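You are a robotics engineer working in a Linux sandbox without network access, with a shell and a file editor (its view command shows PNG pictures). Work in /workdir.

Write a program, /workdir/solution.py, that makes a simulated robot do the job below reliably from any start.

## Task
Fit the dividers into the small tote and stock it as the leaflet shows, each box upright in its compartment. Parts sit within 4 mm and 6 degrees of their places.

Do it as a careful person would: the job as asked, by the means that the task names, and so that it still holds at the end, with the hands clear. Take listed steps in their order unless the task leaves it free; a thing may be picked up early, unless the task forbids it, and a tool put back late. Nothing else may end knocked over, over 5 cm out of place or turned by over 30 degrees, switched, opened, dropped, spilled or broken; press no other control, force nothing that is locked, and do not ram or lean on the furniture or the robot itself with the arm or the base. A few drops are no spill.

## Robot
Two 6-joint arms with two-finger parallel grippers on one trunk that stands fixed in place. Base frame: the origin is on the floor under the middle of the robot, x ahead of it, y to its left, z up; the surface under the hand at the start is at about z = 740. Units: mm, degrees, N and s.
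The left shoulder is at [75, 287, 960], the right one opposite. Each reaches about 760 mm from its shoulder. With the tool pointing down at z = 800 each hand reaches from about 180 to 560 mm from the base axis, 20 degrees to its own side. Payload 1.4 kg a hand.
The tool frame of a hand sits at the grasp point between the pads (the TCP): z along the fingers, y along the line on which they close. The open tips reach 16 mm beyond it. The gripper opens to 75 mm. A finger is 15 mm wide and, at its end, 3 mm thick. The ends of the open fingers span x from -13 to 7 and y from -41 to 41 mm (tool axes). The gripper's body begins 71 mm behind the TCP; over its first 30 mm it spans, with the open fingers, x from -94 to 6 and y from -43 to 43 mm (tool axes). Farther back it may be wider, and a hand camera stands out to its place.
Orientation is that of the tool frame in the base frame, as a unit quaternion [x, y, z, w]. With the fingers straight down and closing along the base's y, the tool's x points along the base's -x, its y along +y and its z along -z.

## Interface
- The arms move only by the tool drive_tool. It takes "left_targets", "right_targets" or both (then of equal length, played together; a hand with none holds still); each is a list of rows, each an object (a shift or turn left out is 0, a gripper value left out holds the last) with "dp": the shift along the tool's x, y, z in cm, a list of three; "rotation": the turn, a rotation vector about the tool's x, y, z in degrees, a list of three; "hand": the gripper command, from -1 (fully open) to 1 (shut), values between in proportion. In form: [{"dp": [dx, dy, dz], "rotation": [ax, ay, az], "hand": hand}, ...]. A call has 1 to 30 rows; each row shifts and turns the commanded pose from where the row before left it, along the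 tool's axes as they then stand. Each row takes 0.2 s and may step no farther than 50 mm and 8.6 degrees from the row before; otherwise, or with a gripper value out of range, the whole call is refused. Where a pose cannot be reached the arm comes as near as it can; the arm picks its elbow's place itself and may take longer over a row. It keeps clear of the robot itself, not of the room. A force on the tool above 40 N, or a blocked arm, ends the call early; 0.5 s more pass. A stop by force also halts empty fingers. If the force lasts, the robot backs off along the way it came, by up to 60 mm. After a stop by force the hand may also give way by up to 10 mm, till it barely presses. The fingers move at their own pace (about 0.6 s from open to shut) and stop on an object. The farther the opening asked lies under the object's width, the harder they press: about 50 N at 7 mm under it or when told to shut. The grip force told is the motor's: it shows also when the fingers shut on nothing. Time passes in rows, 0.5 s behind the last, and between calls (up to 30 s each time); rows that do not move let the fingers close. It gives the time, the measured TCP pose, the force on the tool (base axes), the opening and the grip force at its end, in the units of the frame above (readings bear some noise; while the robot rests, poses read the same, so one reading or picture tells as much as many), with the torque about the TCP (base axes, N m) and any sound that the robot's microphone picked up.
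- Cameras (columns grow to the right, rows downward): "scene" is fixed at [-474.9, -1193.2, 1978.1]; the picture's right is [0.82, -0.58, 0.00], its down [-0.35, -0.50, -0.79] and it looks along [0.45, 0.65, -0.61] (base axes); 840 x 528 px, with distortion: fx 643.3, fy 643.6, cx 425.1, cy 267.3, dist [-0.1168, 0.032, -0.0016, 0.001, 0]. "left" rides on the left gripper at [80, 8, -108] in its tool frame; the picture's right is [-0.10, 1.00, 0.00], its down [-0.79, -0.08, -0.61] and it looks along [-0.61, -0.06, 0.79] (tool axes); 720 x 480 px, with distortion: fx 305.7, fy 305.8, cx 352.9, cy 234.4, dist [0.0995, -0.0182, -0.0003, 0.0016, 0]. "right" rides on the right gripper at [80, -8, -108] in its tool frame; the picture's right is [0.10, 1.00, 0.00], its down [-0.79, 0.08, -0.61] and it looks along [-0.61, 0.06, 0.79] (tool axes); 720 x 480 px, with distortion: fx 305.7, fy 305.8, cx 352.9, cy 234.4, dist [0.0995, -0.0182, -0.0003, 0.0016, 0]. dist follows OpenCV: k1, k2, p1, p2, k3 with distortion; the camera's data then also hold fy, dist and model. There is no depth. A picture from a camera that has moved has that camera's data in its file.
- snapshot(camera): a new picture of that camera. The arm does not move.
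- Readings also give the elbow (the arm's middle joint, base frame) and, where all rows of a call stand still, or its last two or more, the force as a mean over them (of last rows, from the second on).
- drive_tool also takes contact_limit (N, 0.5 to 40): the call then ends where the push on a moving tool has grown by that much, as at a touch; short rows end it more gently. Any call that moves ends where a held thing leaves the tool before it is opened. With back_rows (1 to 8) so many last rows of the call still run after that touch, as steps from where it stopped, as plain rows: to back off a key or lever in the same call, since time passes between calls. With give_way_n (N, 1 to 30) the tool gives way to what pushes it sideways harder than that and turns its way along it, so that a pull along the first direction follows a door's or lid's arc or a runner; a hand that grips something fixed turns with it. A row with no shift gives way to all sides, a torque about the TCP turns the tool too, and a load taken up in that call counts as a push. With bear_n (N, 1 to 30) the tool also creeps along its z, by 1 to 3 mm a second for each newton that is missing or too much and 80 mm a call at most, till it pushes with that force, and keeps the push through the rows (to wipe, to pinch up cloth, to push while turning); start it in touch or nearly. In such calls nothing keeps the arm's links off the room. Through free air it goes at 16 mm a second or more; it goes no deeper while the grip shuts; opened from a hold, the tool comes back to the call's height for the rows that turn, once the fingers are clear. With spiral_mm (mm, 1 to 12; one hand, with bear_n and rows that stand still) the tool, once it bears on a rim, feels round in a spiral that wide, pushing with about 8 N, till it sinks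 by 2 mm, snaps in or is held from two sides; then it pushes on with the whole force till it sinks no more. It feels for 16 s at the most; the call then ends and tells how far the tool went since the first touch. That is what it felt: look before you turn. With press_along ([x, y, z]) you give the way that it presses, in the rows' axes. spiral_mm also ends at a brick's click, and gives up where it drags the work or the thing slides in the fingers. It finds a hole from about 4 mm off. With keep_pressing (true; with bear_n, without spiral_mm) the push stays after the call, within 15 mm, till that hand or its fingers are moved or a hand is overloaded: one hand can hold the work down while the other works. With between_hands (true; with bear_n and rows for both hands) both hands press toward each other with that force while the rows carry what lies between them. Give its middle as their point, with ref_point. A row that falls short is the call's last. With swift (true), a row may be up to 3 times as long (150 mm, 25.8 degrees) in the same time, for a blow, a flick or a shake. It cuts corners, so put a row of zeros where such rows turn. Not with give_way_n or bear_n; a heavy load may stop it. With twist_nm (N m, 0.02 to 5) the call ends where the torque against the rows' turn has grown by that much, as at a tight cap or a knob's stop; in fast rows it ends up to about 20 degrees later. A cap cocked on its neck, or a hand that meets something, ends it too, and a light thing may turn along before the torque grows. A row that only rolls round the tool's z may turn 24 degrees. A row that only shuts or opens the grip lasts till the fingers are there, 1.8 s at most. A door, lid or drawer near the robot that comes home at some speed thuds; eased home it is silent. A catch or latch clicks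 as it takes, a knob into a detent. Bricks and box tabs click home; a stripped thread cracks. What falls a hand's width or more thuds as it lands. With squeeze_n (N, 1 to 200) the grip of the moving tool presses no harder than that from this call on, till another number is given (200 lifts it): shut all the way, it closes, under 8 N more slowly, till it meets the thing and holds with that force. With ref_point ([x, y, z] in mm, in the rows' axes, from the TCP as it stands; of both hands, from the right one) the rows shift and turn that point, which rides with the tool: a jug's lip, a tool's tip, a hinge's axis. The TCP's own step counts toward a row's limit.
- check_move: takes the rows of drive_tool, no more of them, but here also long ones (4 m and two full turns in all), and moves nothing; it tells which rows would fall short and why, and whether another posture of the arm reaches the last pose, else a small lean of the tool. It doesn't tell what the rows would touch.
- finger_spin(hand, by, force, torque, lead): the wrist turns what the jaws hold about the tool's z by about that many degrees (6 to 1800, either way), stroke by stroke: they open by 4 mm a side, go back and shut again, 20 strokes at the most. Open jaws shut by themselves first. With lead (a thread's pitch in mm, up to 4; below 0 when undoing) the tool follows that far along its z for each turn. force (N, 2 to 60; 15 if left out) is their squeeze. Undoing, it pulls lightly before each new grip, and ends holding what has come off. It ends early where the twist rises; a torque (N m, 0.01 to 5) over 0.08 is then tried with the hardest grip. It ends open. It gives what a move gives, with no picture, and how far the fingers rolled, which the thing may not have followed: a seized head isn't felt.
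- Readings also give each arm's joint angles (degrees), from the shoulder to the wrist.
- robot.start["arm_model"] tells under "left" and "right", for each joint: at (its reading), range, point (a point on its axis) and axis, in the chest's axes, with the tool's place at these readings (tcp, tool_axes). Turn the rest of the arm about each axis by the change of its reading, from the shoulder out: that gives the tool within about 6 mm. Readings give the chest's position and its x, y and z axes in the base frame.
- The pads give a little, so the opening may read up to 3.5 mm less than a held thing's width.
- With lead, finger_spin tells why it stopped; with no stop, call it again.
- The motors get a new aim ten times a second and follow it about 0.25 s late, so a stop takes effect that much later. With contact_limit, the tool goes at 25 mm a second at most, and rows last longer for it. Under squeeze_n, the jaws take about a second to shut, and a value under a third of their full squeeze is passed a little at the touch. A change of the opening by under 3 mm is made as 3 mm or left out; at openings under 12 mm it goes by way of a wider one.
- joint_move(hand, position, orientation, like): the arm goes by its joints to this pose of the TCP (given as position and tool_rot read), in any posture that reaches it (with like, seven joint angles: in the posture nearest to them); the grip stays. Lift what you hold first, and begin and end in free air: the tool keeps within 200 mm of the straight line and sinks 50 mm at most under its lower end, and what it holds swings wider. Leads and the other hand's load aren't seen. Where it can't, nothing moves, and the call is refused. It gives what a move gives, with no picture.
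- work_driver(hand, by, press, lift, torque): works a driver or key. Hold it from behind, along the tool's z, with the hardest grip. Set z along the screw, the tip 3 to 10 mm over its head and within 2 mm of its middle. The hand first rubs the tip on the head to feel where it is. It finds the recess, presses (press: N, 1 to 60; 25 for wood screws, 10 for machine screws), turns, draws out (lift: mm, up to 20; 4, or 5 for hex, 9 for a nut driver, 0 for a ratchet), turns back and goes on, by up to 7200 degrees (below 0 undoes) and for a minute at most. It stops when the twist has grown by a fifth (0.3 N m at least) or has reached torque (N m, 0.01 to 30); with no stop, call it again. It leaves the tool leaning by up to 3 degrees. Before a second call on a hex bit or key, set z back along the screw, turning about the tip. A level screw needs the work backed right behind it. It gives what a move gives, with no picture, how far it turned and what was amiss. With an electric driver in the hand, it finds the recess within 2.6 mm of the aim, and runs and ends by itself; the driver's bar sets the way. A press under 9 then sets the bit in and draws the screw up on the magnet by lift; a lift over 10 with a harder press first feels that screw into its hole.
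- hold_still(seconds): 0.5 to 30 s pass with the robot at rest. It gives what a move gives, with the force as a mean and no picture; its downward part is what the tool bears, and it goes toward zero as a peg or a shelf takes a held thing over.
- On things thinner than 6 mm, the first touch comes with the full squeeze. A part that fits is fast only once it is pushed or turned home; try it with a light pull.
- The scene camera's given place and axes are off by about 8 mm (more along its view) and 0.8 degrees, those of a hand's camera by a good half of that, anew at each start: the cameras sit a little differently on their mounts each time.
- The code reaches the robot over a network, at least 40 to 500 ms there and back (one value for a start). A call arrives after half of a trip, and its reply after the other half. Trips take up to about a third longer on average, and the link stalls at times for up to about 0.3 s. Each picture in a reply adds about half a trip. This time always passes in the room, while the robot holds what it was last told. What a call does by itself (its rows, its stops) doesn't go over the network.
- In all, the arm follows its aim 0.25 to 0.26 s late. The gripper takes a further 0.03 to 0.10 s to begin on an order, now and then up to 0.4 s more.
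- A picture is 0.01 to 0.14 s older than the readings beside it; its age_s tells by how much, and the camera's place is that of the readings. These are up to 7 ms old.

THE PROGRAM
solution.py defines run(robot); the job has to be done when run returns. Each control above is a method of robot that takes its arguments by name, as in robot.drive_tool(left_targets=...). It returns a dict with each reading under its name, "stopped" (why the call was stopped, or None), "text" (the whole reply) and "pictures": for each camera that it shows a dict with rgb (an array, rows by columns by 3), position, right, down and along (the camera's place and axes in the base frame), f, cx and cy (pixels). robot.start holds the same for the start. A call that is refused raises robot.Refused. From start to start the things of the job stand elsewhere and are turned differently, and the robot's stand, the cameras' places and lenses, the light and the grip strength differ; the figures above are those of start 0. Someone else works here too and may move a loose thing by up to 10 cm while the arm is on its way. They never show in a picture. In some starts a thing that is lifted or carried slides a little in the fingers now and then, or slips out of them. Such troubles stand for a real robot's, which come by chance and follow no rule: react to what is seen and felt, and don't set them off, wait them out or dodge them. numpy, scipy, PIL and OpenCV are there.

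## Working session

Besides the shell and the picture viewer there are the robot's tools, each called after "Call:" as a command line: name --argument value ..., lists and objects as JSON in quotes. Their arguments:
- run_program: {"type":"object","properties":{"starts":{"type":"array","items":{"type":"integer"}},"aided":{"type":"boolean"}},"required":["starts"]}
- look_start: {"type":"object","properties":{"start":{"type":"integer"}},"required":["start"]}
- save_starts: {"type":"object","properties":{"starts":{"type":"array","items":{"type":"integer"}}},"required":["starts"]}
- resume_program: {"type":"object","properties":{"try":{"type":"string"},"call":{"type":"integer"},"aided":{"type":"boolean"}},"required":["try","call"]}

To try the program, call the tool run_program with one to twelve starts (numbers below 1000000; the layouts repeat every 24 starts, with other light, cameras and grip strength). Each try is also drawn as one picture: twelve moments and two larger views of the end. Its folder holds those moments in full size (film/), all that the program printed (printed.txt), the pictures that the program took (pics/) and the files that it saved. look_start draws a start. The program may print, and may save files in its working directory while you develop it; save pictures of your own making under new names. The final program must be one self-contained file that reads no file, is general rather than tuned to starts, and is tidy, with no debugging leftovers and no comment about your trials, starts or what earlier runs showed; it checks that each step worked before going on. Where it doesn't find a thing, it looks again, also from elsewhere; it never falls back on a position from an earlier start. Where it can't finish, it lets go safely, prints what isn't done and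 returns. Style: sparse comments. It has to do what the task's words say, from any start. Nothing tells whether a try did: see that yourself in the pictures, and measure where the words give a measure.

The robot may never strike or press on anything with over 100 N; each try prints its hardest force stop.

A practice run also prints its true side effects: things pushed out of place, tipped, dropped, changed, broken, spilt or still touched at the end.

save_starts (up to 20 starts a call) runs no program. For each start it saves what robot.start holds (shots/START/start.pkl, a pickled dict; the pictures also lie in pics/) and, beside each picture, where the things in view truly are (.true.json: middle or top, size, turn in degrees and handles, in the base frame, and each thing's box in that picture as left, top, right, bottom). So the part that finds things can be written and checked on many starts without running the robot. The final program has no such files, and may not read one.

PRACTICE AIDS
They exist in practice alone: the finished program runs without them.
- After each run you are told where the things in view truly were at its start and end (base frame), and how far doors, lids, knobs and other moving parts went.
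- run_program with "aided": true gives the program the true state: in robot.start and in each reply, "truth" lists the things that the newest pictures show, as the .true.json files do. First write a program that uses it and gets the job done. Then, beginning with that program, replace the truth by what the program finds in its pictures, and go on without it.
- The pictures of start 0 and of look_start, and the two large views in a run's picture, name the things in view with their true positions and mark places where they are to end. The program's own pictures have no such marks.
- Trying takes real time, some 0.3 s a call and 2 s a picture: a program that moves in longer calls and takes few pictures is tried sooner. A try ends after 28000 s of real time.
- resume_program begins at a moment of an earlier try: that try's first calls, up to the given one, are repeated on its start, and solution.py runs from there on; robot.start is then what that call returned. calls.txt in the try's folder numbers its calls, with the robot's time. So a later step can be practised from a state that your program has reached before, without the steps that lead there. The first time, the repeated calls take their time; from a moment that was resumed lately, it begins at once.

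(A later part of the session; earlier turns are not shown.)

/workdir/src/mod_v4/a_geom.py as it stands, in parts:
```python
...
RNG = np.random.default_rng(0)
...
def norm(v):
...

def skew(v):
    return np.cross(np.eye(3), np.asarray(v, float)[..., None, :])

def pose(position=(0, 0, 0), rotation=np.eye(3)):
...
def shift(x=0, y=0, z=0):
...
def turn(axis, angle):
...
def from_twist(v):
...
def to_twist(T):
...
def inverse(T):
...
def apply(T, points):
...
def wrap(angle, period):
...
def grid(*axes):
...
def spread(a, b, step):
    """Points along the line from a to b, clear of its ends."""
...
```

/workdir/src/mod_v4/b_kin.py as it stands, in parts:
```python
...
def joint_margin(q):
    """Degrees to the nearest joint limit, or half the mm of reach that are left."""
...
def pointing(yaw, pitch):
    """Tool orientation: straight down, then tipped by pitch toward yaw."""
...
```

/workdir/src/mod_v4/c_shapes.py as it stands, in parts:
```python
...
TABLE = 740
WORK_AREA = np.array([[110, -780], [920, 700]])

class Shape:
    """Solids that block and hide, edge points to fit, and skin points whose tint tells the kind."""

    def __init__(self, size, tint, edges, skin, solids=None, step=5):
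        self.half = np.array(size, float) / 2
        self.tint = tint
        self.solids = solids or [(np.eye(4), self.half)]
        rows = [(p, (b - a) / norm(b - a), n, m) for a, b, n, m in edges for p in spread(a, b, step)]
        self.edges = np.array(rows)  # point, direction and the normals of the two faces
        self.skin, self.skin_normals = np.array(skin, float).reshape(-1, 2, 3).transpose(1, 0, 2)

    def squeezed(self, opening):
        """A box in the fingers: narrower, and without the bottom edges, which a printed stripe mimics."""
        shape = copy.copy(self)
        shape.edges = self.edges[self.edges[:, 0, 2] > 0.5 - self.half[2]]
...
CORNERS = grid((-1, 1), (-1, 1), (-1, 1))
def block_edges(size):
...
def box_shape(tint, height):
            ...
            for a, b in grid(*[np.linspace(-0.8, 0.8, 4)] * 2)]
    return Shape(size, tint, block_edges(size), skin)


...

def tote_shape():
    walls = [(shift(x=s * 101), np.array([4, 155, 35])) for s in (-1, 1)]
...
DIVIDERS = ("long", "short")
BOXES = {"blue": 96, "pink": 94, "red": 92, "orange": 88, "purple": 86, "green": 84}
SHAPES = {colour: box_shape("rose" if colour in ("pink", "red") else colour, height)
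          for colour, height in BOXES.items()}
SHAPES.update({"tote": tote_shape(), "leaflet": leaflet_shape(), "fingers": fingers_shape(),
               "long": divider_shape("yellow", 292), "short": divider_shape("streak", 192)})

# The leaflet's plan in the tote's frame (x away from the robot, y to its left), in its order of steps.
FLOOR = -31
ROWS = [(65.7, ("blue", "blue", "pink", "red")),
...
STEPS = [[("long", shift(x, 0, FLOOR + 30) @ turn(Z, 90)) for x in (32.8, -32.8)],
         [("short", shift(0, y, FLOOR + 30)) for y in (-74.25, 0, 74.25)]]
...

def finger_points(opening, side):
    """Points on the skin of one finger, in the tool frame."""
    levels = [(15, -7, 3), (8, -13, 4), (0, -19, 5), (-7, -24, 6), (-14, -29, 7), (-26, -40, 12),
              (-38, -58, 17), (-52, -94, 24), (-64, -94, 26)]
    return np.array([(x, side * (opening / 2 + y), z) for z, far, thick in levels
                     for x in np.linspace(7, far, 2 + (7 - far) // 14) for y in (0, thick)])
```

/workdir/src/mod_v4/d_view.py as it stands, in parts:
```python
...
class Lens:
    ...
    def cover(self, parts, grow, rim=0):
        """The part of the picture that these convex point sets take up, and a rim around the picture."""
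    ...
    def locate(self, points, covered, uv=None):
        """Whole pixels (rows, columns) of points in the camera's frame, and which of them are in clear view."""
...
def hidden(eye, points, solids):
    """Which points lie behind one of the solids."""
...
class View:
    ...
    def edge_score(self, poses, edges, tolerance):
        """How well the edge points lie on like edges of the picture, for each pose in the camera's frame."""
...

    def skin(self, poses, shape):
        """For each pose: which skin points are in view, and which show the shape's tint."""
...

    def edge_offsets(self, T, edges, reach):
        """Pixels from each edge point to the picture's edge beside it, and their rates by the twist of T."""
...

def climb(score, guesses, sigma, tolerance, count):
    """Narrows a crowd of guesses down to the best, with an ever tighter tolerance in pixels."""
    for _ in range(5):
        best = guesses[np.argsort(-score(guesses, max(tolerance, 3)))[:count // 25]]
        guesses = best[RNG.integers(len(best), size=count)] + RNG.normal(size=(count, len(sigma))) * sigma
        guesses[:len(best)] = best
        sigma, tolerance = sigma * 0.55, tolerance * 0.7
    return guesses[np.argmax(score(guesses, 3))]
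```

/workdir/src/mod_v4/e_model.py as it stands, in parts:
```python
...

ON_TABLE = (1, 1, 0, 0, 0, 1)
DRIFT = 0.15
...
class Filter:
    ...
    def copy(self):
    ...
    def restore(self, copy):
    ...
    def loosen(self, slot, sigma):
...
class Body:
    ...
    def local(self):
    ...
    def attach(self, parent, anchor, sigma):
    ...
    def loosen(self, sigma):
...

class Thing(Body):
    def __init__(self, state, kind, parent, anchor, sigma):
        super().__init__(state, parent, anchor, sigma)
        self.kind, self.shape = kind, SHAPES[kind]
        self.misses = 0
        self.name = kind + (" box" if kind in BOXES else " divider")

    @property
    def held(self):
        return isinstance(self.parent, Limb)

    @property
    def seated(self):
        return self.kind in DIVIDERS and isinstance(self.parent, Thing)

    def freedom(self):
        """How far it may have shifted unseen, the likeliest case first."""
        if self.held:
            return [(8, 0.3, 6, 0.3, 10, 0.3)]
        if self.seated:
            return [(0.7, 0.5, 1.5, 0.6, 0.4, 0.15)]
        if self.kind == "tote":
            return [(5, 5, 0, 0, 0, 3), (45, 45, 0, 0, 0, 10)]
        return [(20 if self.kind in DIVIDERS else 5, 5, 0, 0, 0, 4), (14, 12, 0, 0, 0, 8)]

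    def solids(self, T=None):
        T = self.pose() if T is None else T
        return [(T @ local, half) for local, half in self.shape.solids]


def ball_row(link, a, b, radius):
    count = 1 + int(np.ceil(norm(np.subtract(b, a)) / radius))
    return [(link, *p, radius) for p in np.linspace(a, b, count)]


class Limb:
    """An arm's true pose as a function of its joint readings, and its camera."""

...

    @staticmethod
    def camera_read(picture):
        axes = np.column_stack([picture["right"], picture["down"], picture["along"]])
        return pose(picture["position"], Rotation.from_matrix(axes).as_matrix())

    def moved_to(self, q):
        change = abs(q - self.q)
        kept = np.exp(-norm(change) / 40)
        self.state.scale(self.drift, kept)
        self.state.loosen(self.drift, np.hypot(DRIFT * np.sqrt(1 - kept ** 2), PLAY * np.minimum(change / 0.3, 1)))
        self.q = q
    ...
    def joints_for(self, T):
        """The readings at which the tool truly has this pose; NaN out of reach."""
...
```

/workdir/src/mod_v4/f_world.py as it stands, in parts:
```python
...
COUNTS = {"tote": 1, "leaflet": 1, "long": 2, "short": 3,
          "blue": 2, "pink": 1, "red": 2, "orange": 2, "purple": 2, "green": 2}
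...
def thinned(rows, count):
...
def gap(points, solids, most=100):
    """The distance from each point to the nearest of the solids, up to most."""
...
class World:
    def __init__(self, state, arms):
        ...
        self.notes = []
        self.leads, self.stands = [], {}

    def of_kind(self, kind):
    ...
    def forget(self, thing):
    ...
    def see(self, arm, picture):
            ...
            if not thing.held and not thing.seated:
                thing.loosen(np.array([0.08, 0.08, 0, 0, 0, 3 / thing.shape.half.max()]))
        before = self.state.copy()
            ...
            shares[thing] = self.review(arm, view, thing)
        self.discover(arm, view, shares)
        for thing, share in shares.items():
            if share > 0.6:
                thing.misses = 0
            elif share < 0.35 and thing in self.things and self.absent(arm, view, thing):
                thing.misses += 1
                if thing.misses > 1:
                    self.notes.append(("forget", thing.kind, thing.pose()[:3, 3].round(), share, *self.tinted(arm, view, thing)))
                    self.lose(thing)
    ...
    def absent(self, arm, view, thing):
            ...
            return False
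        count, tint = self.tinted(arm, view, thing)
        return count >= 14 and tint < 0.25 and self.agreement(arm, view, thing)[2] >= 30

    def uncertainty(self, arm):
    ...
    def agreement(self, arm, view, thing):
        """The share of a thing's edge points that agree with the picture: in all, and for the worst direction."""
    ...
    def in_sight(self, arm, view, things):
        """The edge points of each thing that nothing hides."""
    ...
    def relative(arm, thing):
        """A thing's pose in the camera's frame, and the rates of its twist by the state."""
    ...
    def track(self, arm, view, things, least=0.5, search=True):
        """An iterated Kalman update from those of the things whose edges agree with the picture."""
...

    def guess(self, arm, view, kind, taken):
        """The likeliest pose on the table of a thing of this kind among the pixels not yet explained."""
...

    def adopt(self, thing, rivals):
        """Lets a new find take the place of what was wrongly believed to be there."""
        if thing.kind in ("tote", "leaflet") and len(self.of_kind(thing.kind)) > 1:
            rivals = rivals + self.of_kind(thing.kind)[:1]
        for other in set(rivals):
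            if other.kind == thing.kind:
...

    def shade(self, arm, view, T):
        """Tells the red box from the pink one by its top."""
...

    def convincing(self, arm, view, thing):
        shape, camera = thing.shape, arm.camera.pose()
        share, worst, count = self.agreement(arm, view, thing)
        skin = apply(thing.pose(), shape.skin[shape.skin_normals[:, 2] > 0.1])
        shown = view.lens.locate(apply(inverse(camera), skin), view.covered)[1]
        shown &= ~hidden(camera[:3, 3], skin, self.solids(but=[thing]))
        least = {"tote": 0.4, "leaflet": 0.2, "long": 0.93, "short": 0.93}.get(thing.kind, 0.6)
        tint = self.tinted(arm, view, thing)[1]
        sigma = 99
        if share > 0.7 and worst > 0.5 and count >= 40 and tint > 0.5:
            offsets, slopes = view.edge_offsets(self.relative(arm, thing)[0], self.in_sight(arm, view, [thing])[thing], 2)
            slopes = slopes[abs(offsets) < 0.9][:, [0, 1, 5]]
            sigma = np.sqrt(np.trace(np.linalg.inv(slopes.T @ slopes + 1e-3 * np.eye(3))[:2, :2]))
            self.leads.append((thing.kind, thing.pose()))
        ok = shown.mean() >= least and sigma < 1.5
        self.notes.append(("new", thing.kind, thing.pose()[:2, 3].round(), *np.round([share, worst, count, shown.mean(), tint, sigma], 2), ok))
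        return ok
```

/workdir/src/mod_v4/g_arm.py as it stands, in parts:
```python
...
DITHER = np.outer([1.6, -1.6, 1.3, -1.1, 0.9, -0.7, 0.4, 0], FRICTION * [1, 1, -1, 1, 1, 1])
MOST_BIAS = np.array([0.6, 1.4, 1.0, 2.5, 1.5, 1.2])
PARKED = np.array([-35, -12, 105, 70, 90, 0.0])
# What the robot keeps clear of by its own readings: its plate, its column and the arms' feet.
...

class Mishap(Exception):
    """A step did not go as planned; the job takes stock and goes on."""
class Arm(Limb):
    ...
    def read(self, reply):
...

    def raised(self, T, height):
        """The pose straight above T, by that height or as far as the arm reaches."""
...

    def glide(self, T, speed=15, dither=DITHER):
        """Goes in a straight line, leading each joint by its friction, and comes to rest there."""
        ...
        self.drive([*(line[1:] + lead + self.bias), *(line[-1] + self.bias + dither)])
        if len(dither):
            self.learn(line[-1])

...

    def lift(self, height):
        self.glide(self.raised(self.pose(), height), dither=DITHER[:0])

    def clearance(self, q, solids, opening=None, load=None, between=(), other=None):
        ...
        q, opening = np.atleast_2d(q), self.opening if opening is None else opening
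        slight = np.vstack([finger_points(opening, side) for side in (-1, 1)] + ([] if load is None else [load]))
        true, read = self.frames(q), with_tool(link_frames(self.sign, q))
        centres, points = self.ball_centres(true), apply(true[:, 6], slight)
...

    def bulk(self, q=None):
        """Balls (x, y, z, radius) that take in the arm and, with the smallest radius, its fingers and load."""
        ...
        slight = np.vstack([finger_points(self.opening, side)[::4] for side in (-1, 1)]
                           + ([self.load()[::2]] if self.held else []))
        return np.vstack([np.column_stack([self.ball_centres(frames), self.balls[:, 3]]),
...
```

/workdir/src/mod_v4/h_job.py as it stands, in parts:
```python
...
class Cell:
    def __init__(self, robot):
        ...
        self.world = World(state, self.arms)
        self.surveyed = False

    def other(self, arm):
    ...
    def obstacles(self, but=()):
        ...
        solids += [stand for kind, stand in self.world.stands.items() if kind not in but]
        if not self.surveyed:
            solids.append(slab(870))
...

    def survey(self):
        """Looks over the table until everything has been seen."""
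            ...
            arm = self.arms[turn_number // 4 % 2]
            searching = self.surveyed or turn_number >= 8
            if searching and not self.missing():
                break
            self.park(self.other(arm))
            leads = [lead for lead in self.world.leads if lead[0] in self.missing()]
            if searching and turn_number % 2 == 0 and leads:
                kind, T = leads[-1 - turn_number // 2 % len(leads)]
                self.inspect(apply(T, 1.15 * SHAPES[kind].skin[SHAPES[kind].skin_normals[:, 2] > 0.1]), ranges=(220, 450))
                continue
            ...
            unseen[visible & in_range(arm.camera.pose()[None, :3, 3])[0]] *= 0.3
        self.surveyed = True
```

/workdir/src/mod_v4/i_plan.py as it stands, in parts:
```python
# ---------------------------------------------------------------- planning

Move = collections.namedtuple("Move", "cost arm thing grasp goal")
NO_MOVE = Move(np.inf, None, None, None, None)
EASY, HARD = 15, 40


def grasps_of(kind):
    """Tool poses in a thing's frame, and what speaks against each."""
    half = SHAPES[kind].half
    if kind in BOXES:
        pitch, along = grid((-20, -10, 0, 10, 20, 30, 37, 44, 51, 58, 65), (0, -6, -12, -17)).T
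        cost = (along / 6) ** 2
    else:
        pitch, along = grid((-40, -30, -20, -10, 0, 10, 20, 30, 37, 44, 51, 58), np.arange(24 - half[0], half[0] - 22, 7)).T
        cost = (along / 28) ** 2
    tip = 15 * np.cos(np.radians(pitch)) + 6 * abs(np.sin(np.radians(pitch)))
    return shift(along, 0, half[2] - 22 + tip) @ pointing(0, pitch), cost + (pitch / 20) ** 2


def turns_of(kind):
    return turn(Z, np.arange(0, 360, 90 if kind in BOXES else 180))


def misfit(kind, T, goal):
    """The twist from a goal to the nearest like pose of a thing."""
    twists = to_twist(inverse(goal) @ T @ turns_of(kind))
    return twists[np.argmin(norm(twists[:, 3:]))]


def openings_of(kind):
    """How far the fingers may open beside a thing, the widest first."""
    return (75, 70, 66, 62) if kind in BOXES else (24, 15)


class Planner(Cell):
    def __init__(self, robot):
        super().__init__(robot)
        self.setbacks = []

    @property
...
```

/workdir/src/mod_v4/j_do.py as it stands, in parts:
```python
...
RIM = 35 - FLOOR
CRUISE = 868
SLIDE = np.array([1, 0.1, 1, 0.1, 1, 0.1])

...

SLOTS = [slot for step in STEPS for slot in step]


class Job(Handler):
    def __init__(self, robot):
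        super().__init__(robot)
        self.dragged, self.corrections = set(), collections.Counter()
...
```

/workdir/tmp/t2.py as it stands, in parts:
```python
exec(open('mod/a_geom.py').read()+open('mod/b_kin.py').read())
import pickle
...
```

```bash
cd /workdir && cat > tmp/e1.py <<'EOF'
exec(open('/workdir/tmp/sub.py').read())
# ---- geometry
sub('a_geom.py','''def skew(v):''','''def unit(v):
    return v / (norm(v)[..., None] + 1e-12)


def skew(v):''')
# ---- shapes
between('c_shapes.py','class Shape:','    def squeezed','''class Shape:
    """Solids that block and hide, edge points to fit, skin points whose tint tells the kind,
    and marks without that tint, which tell top from bottom."""

    def __init__(self, size, tint, edges, skin, solids=None, marks=(), step=5):
        self.half = np.array(size, float) / 2
        self.tint = tint
        self.solids = solids or [(np.eye(4), self.half)]
        rows = [(p, unit(b - a), n, m) for a, b, n, m in edges for p in spread(a, b, step)]
        self.edges = np.array(rows)  # point, direction and the normals of the two faces
        self.skin, self.marks = (np.array(points, float).reshape(-1, 2, 3) for points in (skin, marks))  # with normals
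        self.top = self.skin[self.skin[:, 1, 2] > 0.1, 0]

''')
between('c_shapes.py','    return Shape(size, tint, block_edges(size), skin)\n','def tote_shape','''    stripe = [(26 * n + a * np.cross(n, Z) + (8 - height / 2) * Z, n) for n in (X, Y, -X, -Y) for a in range(-20, 21, 10)]
    return Shape(size, tint, block_edges(size), skin, marks=stripe)


def divider_shape(tint, length):
    size = (length, 3, 60)
    return Shape(size, tint, block_edges(size),
                 [(p, Z) for p in spread((-length / 2, 0, 30), (length / 2, 0, 30), 7)])


def lying_shape(tint, length, slots, slot_side):
    """A divider that shows a face."""
    def on_faces(xs, zs):
        return [((x, 1.5 * side, z), side * Y) for x, z, side in grid(xs, zs, (-1, 1))]

    size = (length, 3, 60)
    return Shape(size, tint, block_edges(size), on_faces(np.linspace(-0.46, 0.46, 12) * length, (-24, -8, 8, 24)),
                 marks=on_faces(slots, slot_side * np.arange(6, 27, 4)))


''')
sub('c_shapes.py','''"short": divider_shape("streak", 192)})
''','''"short": divider_shape("streak", 192)})
FALLEN = {**SHAPES, "long": lying_shape("yellow", 292, (-74.25, 0, 74.25), 1),
          "short": lying_shape("white", 192, (-32.8, 32.8), -1)}
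''')
between('c_shapes.py','\n\ndef finger_points','    levels =','''SLOTS = [slot for step in STEPS for slot in step]


def finger_points(opening, side):
    """Points on the skin of one finger, in the tool frame."""
''')
sub('c_shapes.py','''    return np.array([(x, side * (opening / 2 + y), z) for z, far, thick in levels
                     for x in np.linspace(7, far, 2 + (7 - far) // 14) for y in (0, thick)])''','''    shut = np.array([(x, side * y, z) for z, far, thick in levels
                     for x in np.linspace(7, far, 2 + (7 - far) // 14) for y in (0, thick)])
    return shut + side * np.asarray(opening)[..., None, None] / 2 * Y''')
# ---- view
between('d_view.py','    def skin(self','    def edge_offsets','''    def sample(self, poses, skin):
        """For each pose: the pixels of the skin points, and how large they loom (0 out of sight)."""
        sight = inverse(poses)[..., None, :3, 3] - skin[:, 0]
        depth = (sight * skin[:, 1]).sum(-1)
        at, clear = self.lens.locate(apply(poses, skin[:, 0]), self.covered)
        return at, (clear & (depth > 10)) * depth / norm(sight) ** 3

''')
# ---- model
sub('e_model.py','ON_TABLE = (1, 1, 0, 0, 0, 1)','ON_TABLE = np.array([1, 1, 0, 0, 0, 1])')
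between('e_model.py','class Thing(Body):','    def solids(self, T=None)','''class Thing(Body):
    def __init__(self, state, kind, parent, anchor, sigma, fallen=False):
        super().__init__(state, parent, anchor, sigma)
        self.kind, self.name = kind, kind + (" box" if kind in BOXES else " divider")
        self.fallen, self.shape = fallen, (FALLEN if fallen else SHAPES)[kind]
        self.misses, self.top_proof = 0, np.inf

    @property
    def held(self):
        return isinstance(self.parent, Limb)

    @property
    def seated(self):
        return self.kind in DIVIDERS and isinstance(self.parent, Thing)

    def leeway(self, slide, spin, other=0.0):
        """Sigmas for sliding and spinning on the pads or the table, and for all other ways."""
        across = np.arange(3) == (np.argmax(abs(self.anchor[1, :3])) if self.held else 2)
        free = np.concatenate([~across, across]) | (self.fallen and not self.held)
        return np.where(free, np.repeat([slide, spin], 3), other)

    def freedom(self):
        """How far it may have shifted unseen, the likeliest case first."""
        if self.held:
            return [self.leeway(7, 10, 0.3), self.leeway(10, 25, 2)]
        if self.seated:
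            return [(0.7, 0.5, 1.5, 0.6, 0.4, 0.15)]
        if self.kind == "tote":
            return [self.leeway(5, 3), self.leeway(45, 10)]
        if self.kind in DIVIDERS and not self.fallen:
            return [(20, 5, 0, 0, 0, 4), self.leeway(13, 8)]
        return [self.leeway(5, 4), self.leeway(13, 8)]

    def corners(self):
        return apply(self.pose(), self.shape.half * CORNERS)

''')
# ---- world
sub('f_world.py','''        self.leads, self.stands = [], {}
''','''        self.leads, self.stands, self.surveyed = [], {}, False

    @property
    def tote(self):
        return self.of_kind("tote")[0]

    def over_tote(self, points):
        return np.any([(abs(apply(inverse(tote.pose()), np.atleast_2d(points))[:, :2]) < tote.shape.half[:2]).all(1)
                       for tote in self.of_kind("tote")], 0)

    def missing(self):
        return [kind for kind, count in COUNTS.items() if len(self.of_kind(kind)) < count]
''')
sub('f_world.py','''                thing.loosen(np.array([0.08, 0.08, 0, 0, 0, 3 / thing.shape.half.max()]))''','''                thing.loosen(thing.leeway(0.08, 3 / thing.shape.half.max()))''')
sub('f_world.py','''        self.discover(arm, view, shares)
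        for thing, share in shares.items():
            if share > 0.6:
                thing.misses = 0
''','''        self.discover(arm, view, shares)
        for kind in self.missing() * self.surveyed:
            self.seek(arm, view, kind, shares)
        for thing, share in shares.items():
            if share > 0.6:
                thing.misses = 0
                self.tell_top(arm, view, thing)
''')
sub('f_world.py','''        count, tint = self.tinted(arm, view, thing)
        return count >= 14 and tint < 0.25 and self.agreement(arm, view, thing)[2] >= 30
''','''        shown, tinted = self.tinted(arm, view, thing, thing.shape.skin)
        return shown.sum() >= 14 and tinted[shown].mean() < 0.25 and self.agreement(arm, view, thing)[2] >= 30

    def tell_top(self, arm, view, thing):
        """Weighs the marks of a thing that may have tumbled, and turns its frame over if they lie at the other end."""
        if thing.top_proof < 40 and thing in self.things:
            (shown, here), (shown_too, there) = (self.tinted(arm, view, thing, thing.shape.marks * mirror)
                                                 for mirror in (1, (1, 1, -1)))
            thing.top_proof += sum(there & shown & shown_too) - sum(here & shown & shown_too)
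            self.notes.append(("top", thing.kind, thing.top_proof, sum(shown & shown_too)))
            if thing.top_proof <= -5:
                thing.top_proof, thing.fallen = -thing.top_proof, True
                thing.attach(thing.parent, thing.local() @ turn(X, 180), thing.leeway(1.5, 1.5, 0.5))
''')
sub('f_world.py','''thing.pose()[:3, 3].round(), share, *self.tinted(arm, view, thing)))''','''thing.pose()[:3, 3].round(), share))''')
between('f_world.py','    def guess(self','    def adopt(self','''    def tinted(self, arm, view, thing, skin):
        """Which of these points of a thing are in sight, and which have its tint."""
        T, camera = thing.pose(), arm.camera.pose()
        at, loom = view.sample(inverse(camera) @ T, skin)
        covered = hidden(camera[:3, 3], apply(T, skin[:, 0]), self.solids(but=[thing]))
        return (loom > 0) & ~covered, view.tints[thing.shape.tint][at]

    @staticmethod
    def extent(arm, view, things):
        return view.lens.cover([apply(inverse(arm.camera.pose()) @ T, half * CORNERS)
                                for thing in things for T, half in thing.solids()], 4)

    def scatter(self, arm, view, mask, turns, points, levels):
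        """Middles for a turned shape at these heights that bring these points of it onto pixels of the mask,
        and which of them are worth a try."""
        camera, pixels = arm.camera.pose(), np.argwhere(mask & ~view.covered)[:, ::-1]
        if len(pixels) < 120:
            return None, np.zeros(0, bool)
        rays = view.lens.rays(pixels[RNG.integers(len(pixels), size=len(turns))]) @ camera[:3, :3].T
        points = apply(turns, points[RNG.integers(len(points), size=(len(turns), 1))])[:, 0]
        ranges = (levels + points[:, 2] - camera[2, 3]) / np.minimum(rays[:, 2], -1e-3)
        middles = camera[:3, 3] + rays * ranges[:, None] - points
        near = ((middles[:, :2] > WORK_AREA[0]) & (middles[:, :2] < WORK_AREA[1])).all(1)
        near &= (ranges > 50) & (ranges * norm(rays) < 620)
        return middles, near & (near.mean() * len(pixels) >= 80)

    def guess_standing(self, arm, view, kind, taken):
        """The likeliest pose on the table of a thing of this kind among the pixels not yet explained."""
        shape, back = SHAPES[kind], inverse(arm.camera.pose())
        level, edges = TABLE + 6 * (kind in DIVIDERS) + shape.half[2], thinned(shape.edges, 70)
        fresh = view.tints[shape.tint] & ~taken
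        yaws = RNG.uniform(-90, 90, 3000) * (0.4 if kind in ("tote", "leaflet") else 1)
        middles, near = self.scatter(arm, view, fresh, turn(Z, yaws), shape.top, level)
        if not near.any():
            return None

        def poses(v):
            return shift(v[..., 0], v[..., 1], level) @ turn(Z, v[..., 2])

        def score(v, tolerance):
            T = back @ poses(v)
            at, loom = view.sample(T, shape.skin)
            return (view.edge_score(T, edges, tolerance)
                    + ((loom > 0) * np.where(fresh[at], 0.5, -0.8)).sum(-1) * 40 / len(shape.skin))

        sigma = np.array([5, 5, 250 / shape.half.max()])
        best = climb(score, np.column_stack([middles[:, :2], yaws])[near], sigma, 12, 500)
        return poses(best) if score(best[None], 3)[0] > 4 else None

    def guess_fallen(self, arm, view, kind):
        """Likely poses, of any tilt and height, of a thing of this kind."""
        shape, camera = FALLEN[kind], arm.camera.pose()
        edges, count = thinned(shape.edges, 80), 5000
        tint = cv2.morphologyEx(view.tints[shape.tint].astype(np.uint8), cv2.MORPH_OPEN, np.ones((3, 3), np.uint8))
        tint = cv2.morphologyEx(tint, cv2.MORPH_CLOSE, np.ones((15, 15), np.uint8)) > 0
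        fresh = tint & ~self.extent(arm, view, [thing for thing in self.things
                                                if shape.tint in ("white", FALLEN[thing.kind].tint)])
        worth = np.where(fresh, 1.0, np.where(self.extent(arm, view, self.things), -0.2, -1.2))
        area = 8 * (shape.half.prod() / shape.half).sum() / len(shape.skin)
        flat = RNG.random((count, 1)) < 0.4
        turns = np.column_stack([RNG.uniform(-180, 180, count), [0, 90] + RNG.normal(0, 25, (count, 2)) * ~flat])
        turns = pose(rotation=Rotation.from_euler("ZYX", turns, degrees=True).as_matrix())
        levels = TABLE + abs(turns[:, 2, :3]) @ shape.half + RNG.uniform(0, 90, count) * RNG.integers(2, size=count)
        middles, near = self.scatter(arm, view, fresh, turns, shape.skin[:, 0], levels)

        def poses(v):
            """The first three numbers run across and along the line of sight."""
            return from_twist(np.concatenate([v[..., :3] * [0, 0, 1] + v[..., 2:3] * v[..., :3] * [1, 1, 0] / 300,
                                              v[..., 3:]], -1))

        def score(v, tolerance):
            T = poses(v)
            at, loom = view.sample(T, shape.skin)
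            placed = camera @ T
            lowest = placed[:, 2, 3] - abs(placed[:, 2, :3]) @ shape.half - TABLE
            return (view.edge_score(T, edges, tolerance) + (loom * worth[at]).sum(-1) * area * norm(v[:, 2:3]) ** 2 / 250
                    - abs(lowest - np.clip(lowest, 0, 100)))

        if near.any():
            crowd = to_twist(inverse(camera) @ pose(middles[near]) @ turns[near])
            crowd[:, :2] *= 300 / crowd[:, 2:3]
            for _ in range(3):
                best = climb(score, crowd[RNG.random(len(crowd)) < 0.5], np.array([6, 6, 14, 9, 9, 9]), 20, 800, 9)
                yield camera @ poses(best)

    def discover(self, arm, view, shares):
        """Adds the things that stand on the table in the picture and were not known there."""
        taken = self.extent(arm, view, [thing for thing, share in shares.items() if share > 0.5])
        for kind in ("purple", "blue", "green", "orange", "red", "tote", "leaflet", "long", "short"):
            misses = 0
            while misses < 2 and self.state.unused and (kind in BOXES or COUNTS[kind] > sum(
                    shares.get(thing, 1) > 0.5 for thing in self.of_kind(kind))):
                T = self.guess_standing(arm, view, kind, taken)
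                if T is None:
                    break
                name = self.shade(arm, view, T) if kind == "red" else kind
                before = self.state.copy()
                thing = Thing(self.state, name, None, shift(z=SHAPES[name].half[2] - SHAPES[kind].half[2]) @ T,
                              (25, 25, 0.1, 0.05, 0.05, 10))
                inside = self.surveyed and kind in (*BOXES, *DIVIDERS) and self.over_tote(T[:3, 3])
                rivals = [other for other in self.things if self.overlap(thing, other)]
                self.things = [other for other in self.things if other not in rivals] + [thing]
                found = not inside and self.convincing(arm, view, thing) and all(
                    not other.seated and (other.kind == name or shares.get(other, 0) < 0.5) for other in rivals)
                taken |= self.extent(arm, view, [thing])
                self.things += rivals
                if found:
                    shares[self.adopt(thing, rivals)] = 1
                else:
                    self.state.restore(before)
                    self.forget(thing)
                    misses += 1

    def seek(self, arm, view, kind, shares):
        """Looks for a missing thing in its places in the tote, and then in any pose at all."""
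        if kind in ("tote", "leaflet") or not self.of_kind("tote"):
            return
        for parent, anchor in itertools.chain([(self.tote, local) for name, local in SLOTS if name == kind],
                                              ((None, T) for T in self.guess_fallen(arm, view, kind))):
            before = self.state.copy()
            thing = Thing(self.state, kind, parent, anchor, 0, fallen=not parent)
            thing.loosen(thing.freedom()[0])
            self.things.append(thing)
            if self.convincing(arm, view, thing) and not any(self.overlap(thing, other) for other in self.things[:-1]):
                shares[self.adopt(thing, [])] = 1
                return
            self.state.restore(before)
            self.forget(thing)

''')
sub('f_world.py','''        """Lets a new find take the place of what was wrongly believed to be there."""
''','''        """Lets a new find take the place of what was wrongly believed to be there."""
        if self.surveyed and len(thing.shape.marks):
            thing.top_proof = 0
''')
between('f_world.py','    @staticmethod\n    def overlap','    def shade','''    @staticmethod
    def overlap(thing, other):
        if other.held:
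            return False
        if norm(thing.pose()[:3, 3] - other.pose()[:3, 3]) < (5 if thing.seated or thing.fallen else 20):
            return other.kind != "tote"
        depth = gap(apply(thing.pose(), thing.shape.edges[:, 0] * 0.98), other.solids())
        return (depth < (-2.5 if thing.parent or thing.fallen else 0.5)).mean() > 0.05

''')
s=open('/workdir/mod/f_world.py').read()
i=s.index('    def convincing(')
s=s[:i]+'''    def convincing(self, arm, view, thing):
        """Fits a supposed thing to the picture, and tells whether it is plainly there."""
        self.track(arm, view, [thing], 0.7, search=thing.parent is not None)
        shape, camera = thing.shape, arm.camera.pose()
        share, worst, count = self.agreement(arm, view, thing)
        shown, tinted = self.tinted(arm, view, thing, shape.skin)
        if thing.fallen:
            self.notes.append(("try", thing.kind, to_twist(thing.pose()).round(), *np.round([share, worst, count, tinted[shown].mean()], 2)))
        if share < 0.7 or worst < 0.5 or count < 40 or 2 * tinted[shown].sum() <= shown.sum():
            return False
        self.leads.append((thing.kind, thing.pose()))
        offsets, slopes = view.edge_offsets(self.relative(arm, thing)[0], self.in_sight(arm, view, [thing])[thing], 2)
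        slopes = slopes[abs(offsets) < 0.9][:, thing.leeway(1, 1) > 0]
        sigma = np.sqrt(np.trace(np.linalg.inv(slopes.T @ slopes + 1e-3 * np.eye(slopes.shape[1]))[:2, :2]))
        top = apply(thing.pose(), shape.skin[:, 0] if thing.fallen else shape.top)
        clear = view.lens.locate(apply(inverse(camera), top), view.covered)[1]
        clear &= ~hidden(camera[:3, 3], top, self.solids(but=[thing]))
        least = 0.6 if thing.fallen else {"tote": 0.4, "leaflet": 0.2, "long": 0.93, "short": 0.93}.get(thing.kind, 0.6)
        self.notes.append(("new", thing.kind, thing.pose()[:3, 3].round(), *np.round([share, worst, count, clear.mean(), sigma], 2), clear.mean() >= least and sigma < 1.5))
        return clear.mean() >= least and sigma < (3 if thing.fallen else 1.5)
'''
open('/workdir/mod/f_world.py','w').write(s)
between('d_view.py','def climb(','        best = guesses','''def climb(score, guesses, sigma, tolerance, count, rounds=5):
    """Narrows a crowd of guesses down to the best, with an ever tighter tolerance in pixels."""
    for _ in range(rounds):
''')
sub('d_view.py','sigma, tolerance = sigma * 0.55, tolerance * 0.7','sigma, tolerance = sigma * 0.05 ** (1 / rounds), tolerance * 0.17 ** (1 / rounds)')
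EOF
python tmp/e1.py
```

```text
(no output)
```

```bash
cd /workdir && cat > tmp/e2.py <<'EOF'
exec(open('/workdir/tmp/sub.py').read())
between('f_world.py','''        middles, near = self.scatter(arm, view, fresh, turns, shape.skin[:, 0], levels)''','    def discover(','''        middles, near = self.scatter(arm, view, fresh, turns, shape.skin[:, 0], levels)
        if not near.any():
            return
        # Each guess: the direction and the depth of the middle, and the rotation, all in the camera's frame.
        crowd = to_twist(inverse(camera) @ pose(middles[near]) @ turns[near])
        crowd[:, :2] /= crowd[:, 2:3]
        weight = area * np.median(crowd[:, 2]) ** 2 / 250

        def poses(v):
            return from_twist(np.concatenate([v[..., :2] * v[..., 2:3], v[..., 2:]], -1))

        def score(v, tolerance):
            T = poses(v)
            at, loom = view.sample(T, shape.skin)
            heights = (camera @ T)[:, 2]
            lowest = heights[:, 3] - abs(heights[:, :3]) @ shape.half - TABLE
            return (view.edge_score(T, edges, tolerance) + weight * (loom * worth[at]).sum(-1)
                    - abs(lowest - np.clip(lowest, 0, 100)))

        for _ in range(3):
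            yield camera @ poses(climb(score, RNG.permutation(crowd)[:count // 2],
                                       np.array([0.02, 0.02, 14, 9, 9, 9]), 20, 800, 9))

''')
# ---- arm
sub('g_arm.py','''class Mishap(Exception):''','''def way_out(T):
    """The direction in which open fingers come and go: upward along their pads, or else straight back."""
    straight = (abs(T[..., 2, 1:2]) > 0.5) | (T[..., 2, 3:] > CRUISE)
    return np.where(straight, -T[..., :3, 2], unit(Z - T[..., 2, 1:2] * T[..., :3, 1]))


class Mishap(Exception):''')
sub('g_arm.py','PARKED =','CRUISE = 868\nPARKED =')
between('g_arm.py','    def raised(','    def glide','''    def raised(self, T, height, direction=Z):
        """The pose off T by that height, or as far as the arm reaches."""
        rises = pose(np.outer(np.linspace(0, height, 25), direction)) @ T
        return rises[np.cumprod(joint_margin(self.joints_for(rises[1:])) > 2).sum()]

''')
sub('g_arm.py','''    def glide(self, T, speed=15, dither=DITHER):''','''    def glide(self, T, speed=15, dither=DITHER, free=True):''')
sub('g_arm.py','''        if len(dither):
''','''        if len(dither) and free:
''')
sub('g_arm.py','''    def lift(self, height):
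        self.glide(self.raised(self.pose(), height), dither=DITHER[:0])
''','''    def lift(self, height, direction=Z, speed=15):
        self.glide(self.raised(self.pose(), height, direction), speed, DITHER[:0])

    def withdraw(self):
        """Takes the open fingers away from what stands between them."""
        self.bias, direction = np.zeros(6), way_out(self.pose())
        self.lift(26, direction, 8)
        self.lift(max(CRUISE - self.pose()[2, 3], 35), direction)
''')
sub('g_arm.py','''        slight = np.vstack([finger_points(opening, side) for side in (-1, 1)] + ([] if load is None else [load]))
        true,''','''        slight = np.concatenate([finger_points(opening, side) for side in (-1, 1)] + ([] if load is None else [load]), -2)
        true,''')
sub('g_arm.py','''    def bulk(self, q=None):''','''    def bulk(self, q=None, loaded=True):''')
sub('g_arm.py','''if self.held else []))''','''if self.held and loaded else []))''')
# ---- cell
sub('h_job.py','''        self.surveyed = False
''','')
sub('h_job.py','if not self.surveyed:','if not self.world.surveyed:')
between('h_job.py','    def missing(self):','    def survey','')
sub('h_job.py','searching = self.surveyed or','searching = self.world.surveyed or')
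sub('h_job.py','searching and not self.missing()','searching and not self.world.missing()')
sub('h_job.py','lead[0] in self.missing()','lead[0] in self.world.missing()')
sub('h_job.py','''1.15 * SHAPES[kind].skin[SHAPES[kind].skin_normals[:, 2] > 0.1]''','1.15 * SHAPES[kind].top')
sub('h_job.py','        self.surveyed = True','        self.world.surveyed = True')
open('/workdir/mod/i_plan.py','w').write('''# ---------------------------------------------------------------- planning

Move = collections.namedtuple("Move", "cost arm thing grasp goal handover", defaults=[False])
NO_MOVE = Move(np.inf, None, None, None, None)
EASY, HARD = 15, 40


def cheapest(moves):
    return min([NO_MOVE, *moves], key=lambda move: move.cost)


def grasps_from_above(pitches, alongs, levels, scale):
    """Tool poses whose fingertips reach down to the levels, and what speaks against each."""
    pitch, along, level = grid(pitches, alongs, levels).T
    tip = 15 * np.cos(np.radians(pitch)) + 6 * abs(np.sin(np.radians(pitch)))
    return shift(along, 0, level + tip) @ pointing(0, pitch), (along / scale) ** 2 + (pitch / 20) ** 2


def grasps_of(kind, any_side=False):
    """Tool poses in a thing's frame, and what speaks against each."""
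    half = SHAPES[kind].half
    if kind in BOXES:
        grasps, costs = grasps_from_above((-20, -10, 0, 10, 20, 30, 37, 44, 51, 58, 65), (0, -6, -12, -17), [half[2] - 22], 6)
        more, extra = grasps_from_above(range(-90, 91, 9), [0], (-8, 6), 6)
        extra = 3 + extra / 10
    else:
        alongs = np.arange(24 - half[0], half[0] - 22, 7)
        grasps, costs = grasps_from_above((-40, -30, -20, -10, 0, 10, 20, 30, 37, 44, 51, 58), alongs, [half[2] - 22], 28)
        more, extra = grasps_from_above(range(-20, 41, 10), alongs[::2], (-3, -8), 28)
        more, extra = turn(X, 90) @ more, 12 + 2 * extra
    if not any_side:
        return grasps, costs
    grasps, costs = np.concatenate([grasps, more]), np.concatenate([costs, extra])
    return np.concatenate([grasps, turn(X, 180) @ grasps]), np.tile(costs, 2)


def crowding(grasps):
    """What speaks against a grasp of a divider if the other hand is to take it by the middle."""
    hand = apply(grasps, np.array([(0, 0, 0), (-94, 0, -60), (90, 0, -120)]))[..., 0]
    return (np.maximum(45 - (hand * np.sign(hand[..., :1])).min(-1), 0) / 14) ** 2


def turns_of(kind):
    return turn(Z, np.arange(0, 360, 90 if kind in BOXES else 180))


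def nearest_turn(kind, T, goal):
    """The one among the like turns of a goal that lies nearest to T."""
    goals = goal @ turns_of(kind)
    return goals[np.argmax(np.trace(inverse(goals) @ T, 0, 1, 2))]


def misfit(kind, T, goal):
    return to_twist(inverse(goal) @ nearest_turn(kind, goal, T))


def openings_for(kind, grasp):
    """How far the fingers may open beside a thing, the widest first."""
    width = 2 * abs(grasp[..., :3, 1]) @ SHAPES[kind].half
    return np.minimum(width[..., None] + (23, 18, 14, 10), 75)


class Planner(Cell):
    def __init__(self, robot):
        super().__init__(robot)
        self.setbacks = []

    def place_of(self, slot):
        return self.world.tote.pose() @ slot[1]

    def occupant(self, slot):
        """The thing that stands in a slot, well or not."""
        for thing in self.world.of_kind(slot[0]):
            twist = misfit(thing.kind, thing.pose(), self.place_of(slot))
            if not thing.held and norm(twist[:3]) < 20 and norm(twist[3:]) < 25:
                return thing
        return None

    def loose(self):
        placed = [self.occupant(slot) for slot in SLOTS]
        return [thing for thing in self.world.things if thing not in placed and thing.kind in (*BOXES, *DIVIDERS)]

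    def strain(self, arm, thing, T, grasps, rise, but=(), least=1, skew=0):
        """What it costs to have the thing at T in each grasp and each of its like turns; infinite where it cannot be."""
        tools = T @ turn(Z, skew) @ turns_of(thing.kind) @ grasps[:, None]
        rises = pose(way_out(tools)[:, :, None] * np.array([[0], [45], [rise]]))
        joints = arm.joints_for(rises @ tools[:, :, None])
        margin = joint_margin(joints).min(-1)
        able = margin > least + 2
        cost = np.where(able, np.maximum(12 - margin, 0) / 2, np.inf)
        if able.any():
            openings = openings_for(thing.kind, inverse(T) @ tools[able])[:, -1].repeat(2)
            room = arm.clearance(joints[able][:, :2].reshape(-1, 6), self.obstacles(but=[thing, *but]),
                                 openings, between=thing.solids(T)).reshape(-1, 2).min(1)
            cost[able] += np.where(room > least, np.maximum(7 - room, 0), np.inf)
        for limb, tool in self.setbacks:
            if limb is arm:
                off = inverse(tool) @ tools
                cost += 12 * np.exp(-(norm(off[..., :3, 3]) / 30) ** 2 - 12 * (3 - np.trace(off[..., :3, :3], 0, -2, -1)))
        return cost

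    def best_move(self, thing, goal, memo, start=None, but=()):
        """The cheapest way to bring a thing to a goal in one hold, as if the things in but were not there.

        Without a goal, it is the best hold for a handover. A box that cannot be taken squarely is taken askew.
        """
        start = thing.pose() if start is None else start
        any_side = thing.fallen and (start[2, 2] < 0.95 or goal is None or goal[2, 2] < 0.95)
        grasps, costs = grasps_of(thing.kind, any_side)

        def strain(arm, T, rise, least=1, skew=0):
            key = (arm, thing, T.tobytes(), rise, skew, any_side, *but)
            if key not in memo:
                memo[key] = self.strain(arm, thing, T, grasps, rise, but, least, skew)
            return memo[key]

        best = Move(np.inf, None, thing, None, goal)
        for skew, arm in itertools.product((0, -18, 18) if thing.kind in BOXES and not any_side else [0], self.arms):
            if best.cost < abs(skew) * 2:
                break
            picks = strain(arm, start, 45, -3 if thing.fallen and thing.kind in DIVIDERS else 1, skew)
            total = picks.min(1) + abs(skew) + costs * (1 + abs(skew) / 30)
            if total.min() < best.cost:
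                total += crowding(grasps) - 0.6 * costs if goal is None else strain(arm, goal, 88).min(1)
                k = np.argmin(total)
                if total[k] < best.cost:
                    grasp = turn(Z, skew) @ turns_of(thing.kind)[np.argmin(picks[k])] @ grasps[k]
                    best = Move(total[k], arm, thing, grasp, goal)
        return best

    def free_spots(self, box, near, away=None, lying=False):
        """Poses on the table with room around them for a box, the handiest first."""
        spots = grid(range(220, 561, 20), range(-560, 501, 20), [TABLE + 10])
        room = gap(spots, self.obstacles(but=[box]))
        free = (room > 52 + 18 * lying) & ~self.world.over_tote(spots) & (away is None or norm(spots[:, :2] - away) > 230)
        spots, room = spots[free], room[free]
        spots = spots[np.argsort(norm(spots[:, :2] - near) - 3 * room + RNG.uniform(0, 120, len(spots)))][:60]
        return (shift(spots[:, 0], spots[:, 1], TABLE + box.shape.half[0 if lying else 2])
                @ turn(Z, RNG.uniform(-180, 180, len(spots))) @ turn(Y, 90 * lying))

    def relay(self, box, goal, stops, memo):
        """The first of two moves that bring a box to its goal by way of one of the stops."""
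        found = []
        for stop in stops:
            first = self.best_move(box, stop, memo)
            cost = first.cost + 6 + (self.best_move(box, goal, memo, stop).cost if first.arm else 0)
            found += [first._replace(cost=cost)] * int(cost < np.inf)
            if len(found) > 5:
                break
        return cheapest(found)

    def unblock(self, move, memo):
        """A move that takes away the box that hinders this one most."""
        thing, spot = move.thing, move.thing.pose()[:2, 3]
        found = []
        for box in self.loose():
            if box.kind in BOXES and box is not thing and min(norm(box.pose()[:2, 3] - [spot, move.goal[:2, 3]])) < 220:
                freed = self.best_move(thing, move.goal if thing.kind in BOXES and not thing.fallen else None, memo, but=[box])
                if freed.cost + 6 < move.cost:
                    away = cheapest(self.best_move(box, stop, memo) for stop in self.free_spots(box, box.pose()[:2, 3], spot)[:12])
                    found.append(away._replace(cost=away.cost + freed.cost + 6))
        return cheapest(found)

    def detour(self, move, memo):
        """The first step of a longer way: a handover for a divider, a stop on the table for a box."""
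        thing, near = move.thing, (move.goal + move.thing.pose())[:2, 3] * [0.3, 0.5]
        if thing.kind in DIVIDERS:
            pick = self.best_move(thing, None, memo)
            return pick._replace(cost=pick.cost + 20, goal=move.goal, handover=True)
        stops = self.free_spots(thing, near)
        best = self.relay(thing, move.goal, stops, memo)
        for stop in stops[:8 * thing.fallen]:
            best = best if best.arm else self.relay(thing, stop, self.free_spots(thing, near, lying=True)[:30], memo)
        return best

    def assign(self, slots, memo):
        """A direct move for each of the slots; what has fallen is not left out."""
        moves = []
        for kind in dict.fromkeys(kind for kind, _ in slots):
            goals = [self.place_of(slot) for slot in slots if slot[0] == kind]
            things = [thing for thing in self.loose() if thing.kind == kind]
            table = [[self.best_move(thing, goal, memo) for thing in things] for goal in goals]
            moves += min(([row[k] for row, k in zip(table, order)]
                          for order in itertools.permutations(range(len(things)), min(len(goals), len(things)))),
                         key=lambda chosen: sum(min(move.cost, HARD) - 2 * HARD * move.thing.fallen for move in chosen))
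        return moves

    def plan(self, slots):
        """The next move: for what has fallen, or else for the slot that is hardest to fill."""
        memo = {}
        for move in sorted(self.assign(slots, memo), key=lambda move: (not move.thing.fallen, -move.cost)):
            if move.cost > EASY:
                detour = cheapest([move, self.detour(move, memo)])
                move = cheapest([detour, self.unblock(move._replace(cost=detour.cost), memo)])
            if move.arm:
                return move
        return NO_MOVE

    def plan_handover(self, giver, goal):
        """The joints at which one arm offers its divider, and the grasp in which the other takes it."""
        divider, taker, solids, count = giver.held, self.other(giver), self.obstacles(), 4000
        grasps, costs = grasps_of(divider.kind)
        costs = np.minimum(costs + self.strain(taker, divider, goal, grasps, 88).min(1),
                           HARD + 0.4 * costs + crowding(grasps))
        grasps = (turns_of(divider.kind) @ grasps[np.argsort(costs), None]).reshape(-1, 4, 4)
        back = shift(z=(0, -65))
        tools = (pose(RNG.uniform((240, -140, 900), (460, 140, 1050), (count, 3)))
                 @ pointing(RNG.uniform(-180, 180, count), RNG.uniform(0, 100, count)) @ turn(Z, RNG.uniform(-120, 120, count)))
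        offers = giver.joints_for(tools[:, None] @ back)
        margins = joint_margin(offers).min(1)
        offered, offers, margins = tools[margins > 12] @ divider.local(), offers[margins > 12], margins[margins > 12]
        for grasp in grasps:
            takes = taker.joints_for((offered @ grasp)[:, None] @ back)
            margin = np.minimum(margins, joint_margin(takes).min(1)) * ((offered @ grasp)[:, 2, 3] > CRUISE + 25)
            for k in np.argsort(-(margin > 12) * (np.minimum(margin, 25) + 10 * offered[:, 2, 2]))[:3]:
                if (margin[k] > 12
                        and taker.clearance(takes[k], solids, 26, between=divider.solids(offered[k]),
                                            other=giver.bulk(offers[k, 0], loaded=False)).min() > 8
                        and giver.clearance(offers[k], solids, 75, other=taker.bulk(takes[k, 0])).min() > 0
                        and giver.clearance(offers[k, 0], [*solids, slab(828)], load=giver.load())[0] > 10):
                    return offers[k, 0], grasp
        raise Mishap(f"no way is found to hand the {divider.name} over")
'''.replace('np.argsort(-(margin > 12) * (','np.argsort(-1 * (margin > 12) * ('))
EOF
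python tmp/e2.py; cat > tmp/t5.py <<'EOF'
exec(open('/workdir/tmp/lib.py').read())
note=lambda *a:None
class R: pass
def setup(s,cls=None):
    r=R();r.start=pickle.load(open(f'/workdir/shots/{s}/start.pkl','rb'));c=(cls or Planner)(r);w=c.world;w.surveyed=True
    th={}
    for f in glob.glob(f'/workdir/shots/{s}/pics/*.true.json'):
        for t in json.load(open(f))['things']: th[(t['name'],tuple(t['centre']))]=t
    for t in th.values():
        k=NAMES[t['name']];y=wrap(t['yaw']-90,180) if k=='tote' else t['yaw']
        w.things.append(Thing(w.state,k,None,pose(t['centre'])@turn(Z,y),0))
    w.things.append(Thing(w.state,'leaflet',None,shift(w.tote.pose()[0,3]+175,w.tote.pose()[1,3],868),0))
    for k,L in(('long',65),('short',65)):
        D=w.of_kind(k);w.stands[k]=(pose(np.r_[np.mean([d.pose()[:2,3] for d in D],0),751],D[0].pose()[:3,:3]),np.array([L,22*len(D)-8,11.]))
    for a in c.arms: a.q=a.aim=PARKED
    return c
def desc(g):
    z=g[:3,2];p=np.degrees(np.arctan2(z@np.cross(g[:3,1],Z)*-1 if 0 else z[:2]@(-g[:2,0])/max(norm(g[:2,0]),1e-9),-z[2]));sk=wrap(np.degrees(np.arctan2(g[1,1],g[0,1])),90)
    if abs(g[2,1])>.5: return f"E{np.degrees(np.arcsin(abs(z[0]))):.0f}o{abs(g[0,3]):.0f}"
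    return f"p{p:.0f}o{norm(g[:2,3]):.0f}"+(f"s{sk:.0f}" if abs(sk)>1 else '')
def execute(c,m,out,slots):
    cost,arm,thing,g,goal,ho=m
    rel=not any(norm(c.place_of(sl)[:3,3]-goal[:3,3])<1 for sl in slots)
    if cost>9 or rel or ho: out.append(f"{thing.kind[:3]}:{arm.side[0]}{desc(g)}c{cost:.0f}{'R' if rel else ''}{'L' if goal[2,2]<.5 else ''}")
    for it in range(3*ho):
        thing.attach(arm,inverse(g),0);arm.held=thing;arm.opening=60 if abs(g[2,1])>.5 else 3;t0=time.time()
        try: q,g=c.plan_handover(arm,goal)
        except Mishap: out.append('NOHAND');arm.held=None;break
        T=arm.pose(q)@thing.local();arm.held=None;arm=c.other(arm);s=c.strain(arm,thing,goal,g[None],80,least=-2).min()
        out.append(f">{arm.side[0]}{desc(g)}c{s:.0f}({time.time()-t0:.0f}s)")
        if s<np.inf: break
    thing.attach(None,goal,0);thing.fallen=goal[2,2]<.5
if __name__=='__main__':
  for s in eval(sys.argv[1]):
    c=setup(s);out=[];t0=time.time()
    for step in STEPS:
        for it in range(9):
            slots=[sl for sl in step if not c.occupant(sl)]
            if sum(k=='green' for k,_ in slots)==1 and len(slots)==1 or not slots: break
            m=c.plan(slots)
            if not m.arm:
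                out.append('FAIL'+str([(k,l[:2,3].round().tolist()) for k,l in slots]))
                for k,l in slots:
                    f=[t for t in c.loose() if t.kind==k]
                    if f: out.append(str(f[0].pose()[:2,3].round()));f[0].anchor=c.world.tote.pose()@l
                break
            execute(c,m,out,slots)
        else: out.append('LOOP')
    print(s,round(time.time()-t0),*out,flush=True)
EOF
export OMP_NUM_THREADS=1; (python tmp/t5.py "range(0,12)" > tmp/o1.txt 2>&1 &  python tmp/t5.py "range(12,24)" > tmp/o2.txt 2>&1; wait); cat tmp/o1.txt tmp/o2.txt
```

```text
0 4 FAIL[('long', [33.0, 0.0])] [186. -32.] red:lp51o0c12
1 4 FAIL[('short', [0.0, -74.0])] [591. 397.] blu:rp0o0c9R pin:rp51o6c14 ora:lp44o6c11 pur:rp51o0c11 ora:rp20o6c21R ora:rp58o0c15 gre:rp58o0c13
2 6 lon:rp58o45c11 FAIL[('short', [0.0, -74.0])] [573. 409.] ora:rp30o0c25R blu:rp0o0c9R pin:rp65o6c17 ora:rp20o0c13R pur:rp58o0c12
3 4 sho:rp37o65c12
4 4 blu:rp44o6c10 ora:rp51o0c12 red:lp51o0c10 ora:rp51o6c13 pur:rp20o6c12
5 4 ora:lp44o0c10 ora:rp44o0c10
6 4 ora:lp30o6c10
7 19 pin:rp0o0c14R pin:rp0o0c14R pin:rp0o0c14R pin:rp0o0c14R pin:rp0o0c14R pin:rp0o0c14R pin:rp0o0c14R pin:rp0o0c14R pin:rp0o0c14R LOOP ora:rp51o0c12 ora:rp65o0c16
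8 4 lon:lp-20o74c12 sho:lp44o65c11 pin:rp51o12c19 red:rp51o0c13 ora:rp65o0c16 red:rp58o0c12 pur:rp20o0c20R gre:rp65o12c23 ora:rp51o0c13
9 3 FAIL[('short', [0.0, -74.0])] [614. 218.] red:rp51o0c10 ora:rp-20o0c19R red:rp58o0c12 pur:rp51o6c11
10 4 blu:rp51o6c10 ora:rp51o6c13 ora:rp58o0c14 pur:rp20o6c9
11 4 sho:rp58o5c10 sho:lp51o5c9 FAIL[('pink', [66.0, -37.0])] [ 782. -327.] gre:rp65o0c17
12 2 lon:lp37o108c23 FAIL[('short', [0.0, -74.0]), ('short', [0.0, 0.0])] [595. 188.] [638. 179.] pur:rp44o6c9
13 2 lon:rp58o45c16 FAIL[('short', [0.0, -74.0])] [645. 251.] ora:rp51o0c12 red:rp58o0c12
14 6 sho:rp58o5c11 ora:rp-10o0c17R pin:rp51o0c11 red:lp0o0c9R gre:rp30o0c25R ora:rp65o6c17
15 4 blu:rp51o0c11 red:lp58o6c17
16 4 blu:rp0o0c8R ora:lp51o0c12
17 4 ora:rp58o0c14 pur:rp0o0c9R ora:rp51o0c12
18 4 blu:rp65o0c21R ora:rp51o0c13 red:lp51o0c10 ora:rp44o0c10
19 4 pin:rp65o0s-18c51R blu:rp20o0c10R red:lp58o0c13 ora:lp37o6c12 ora:rp51o0c13
20 5 blu:rp37o0c10R ora:lp37o6c14 ora:rp0o0c11R
21 3 red:lp58o6c14 ora:rp44o6c13 ora:rp37o0c12
22 3 ora:rp37o0c10
23 4 FAIL[('long', [33.0, 0.0])] [184.  31.] ora:rp-20o0c12R
```

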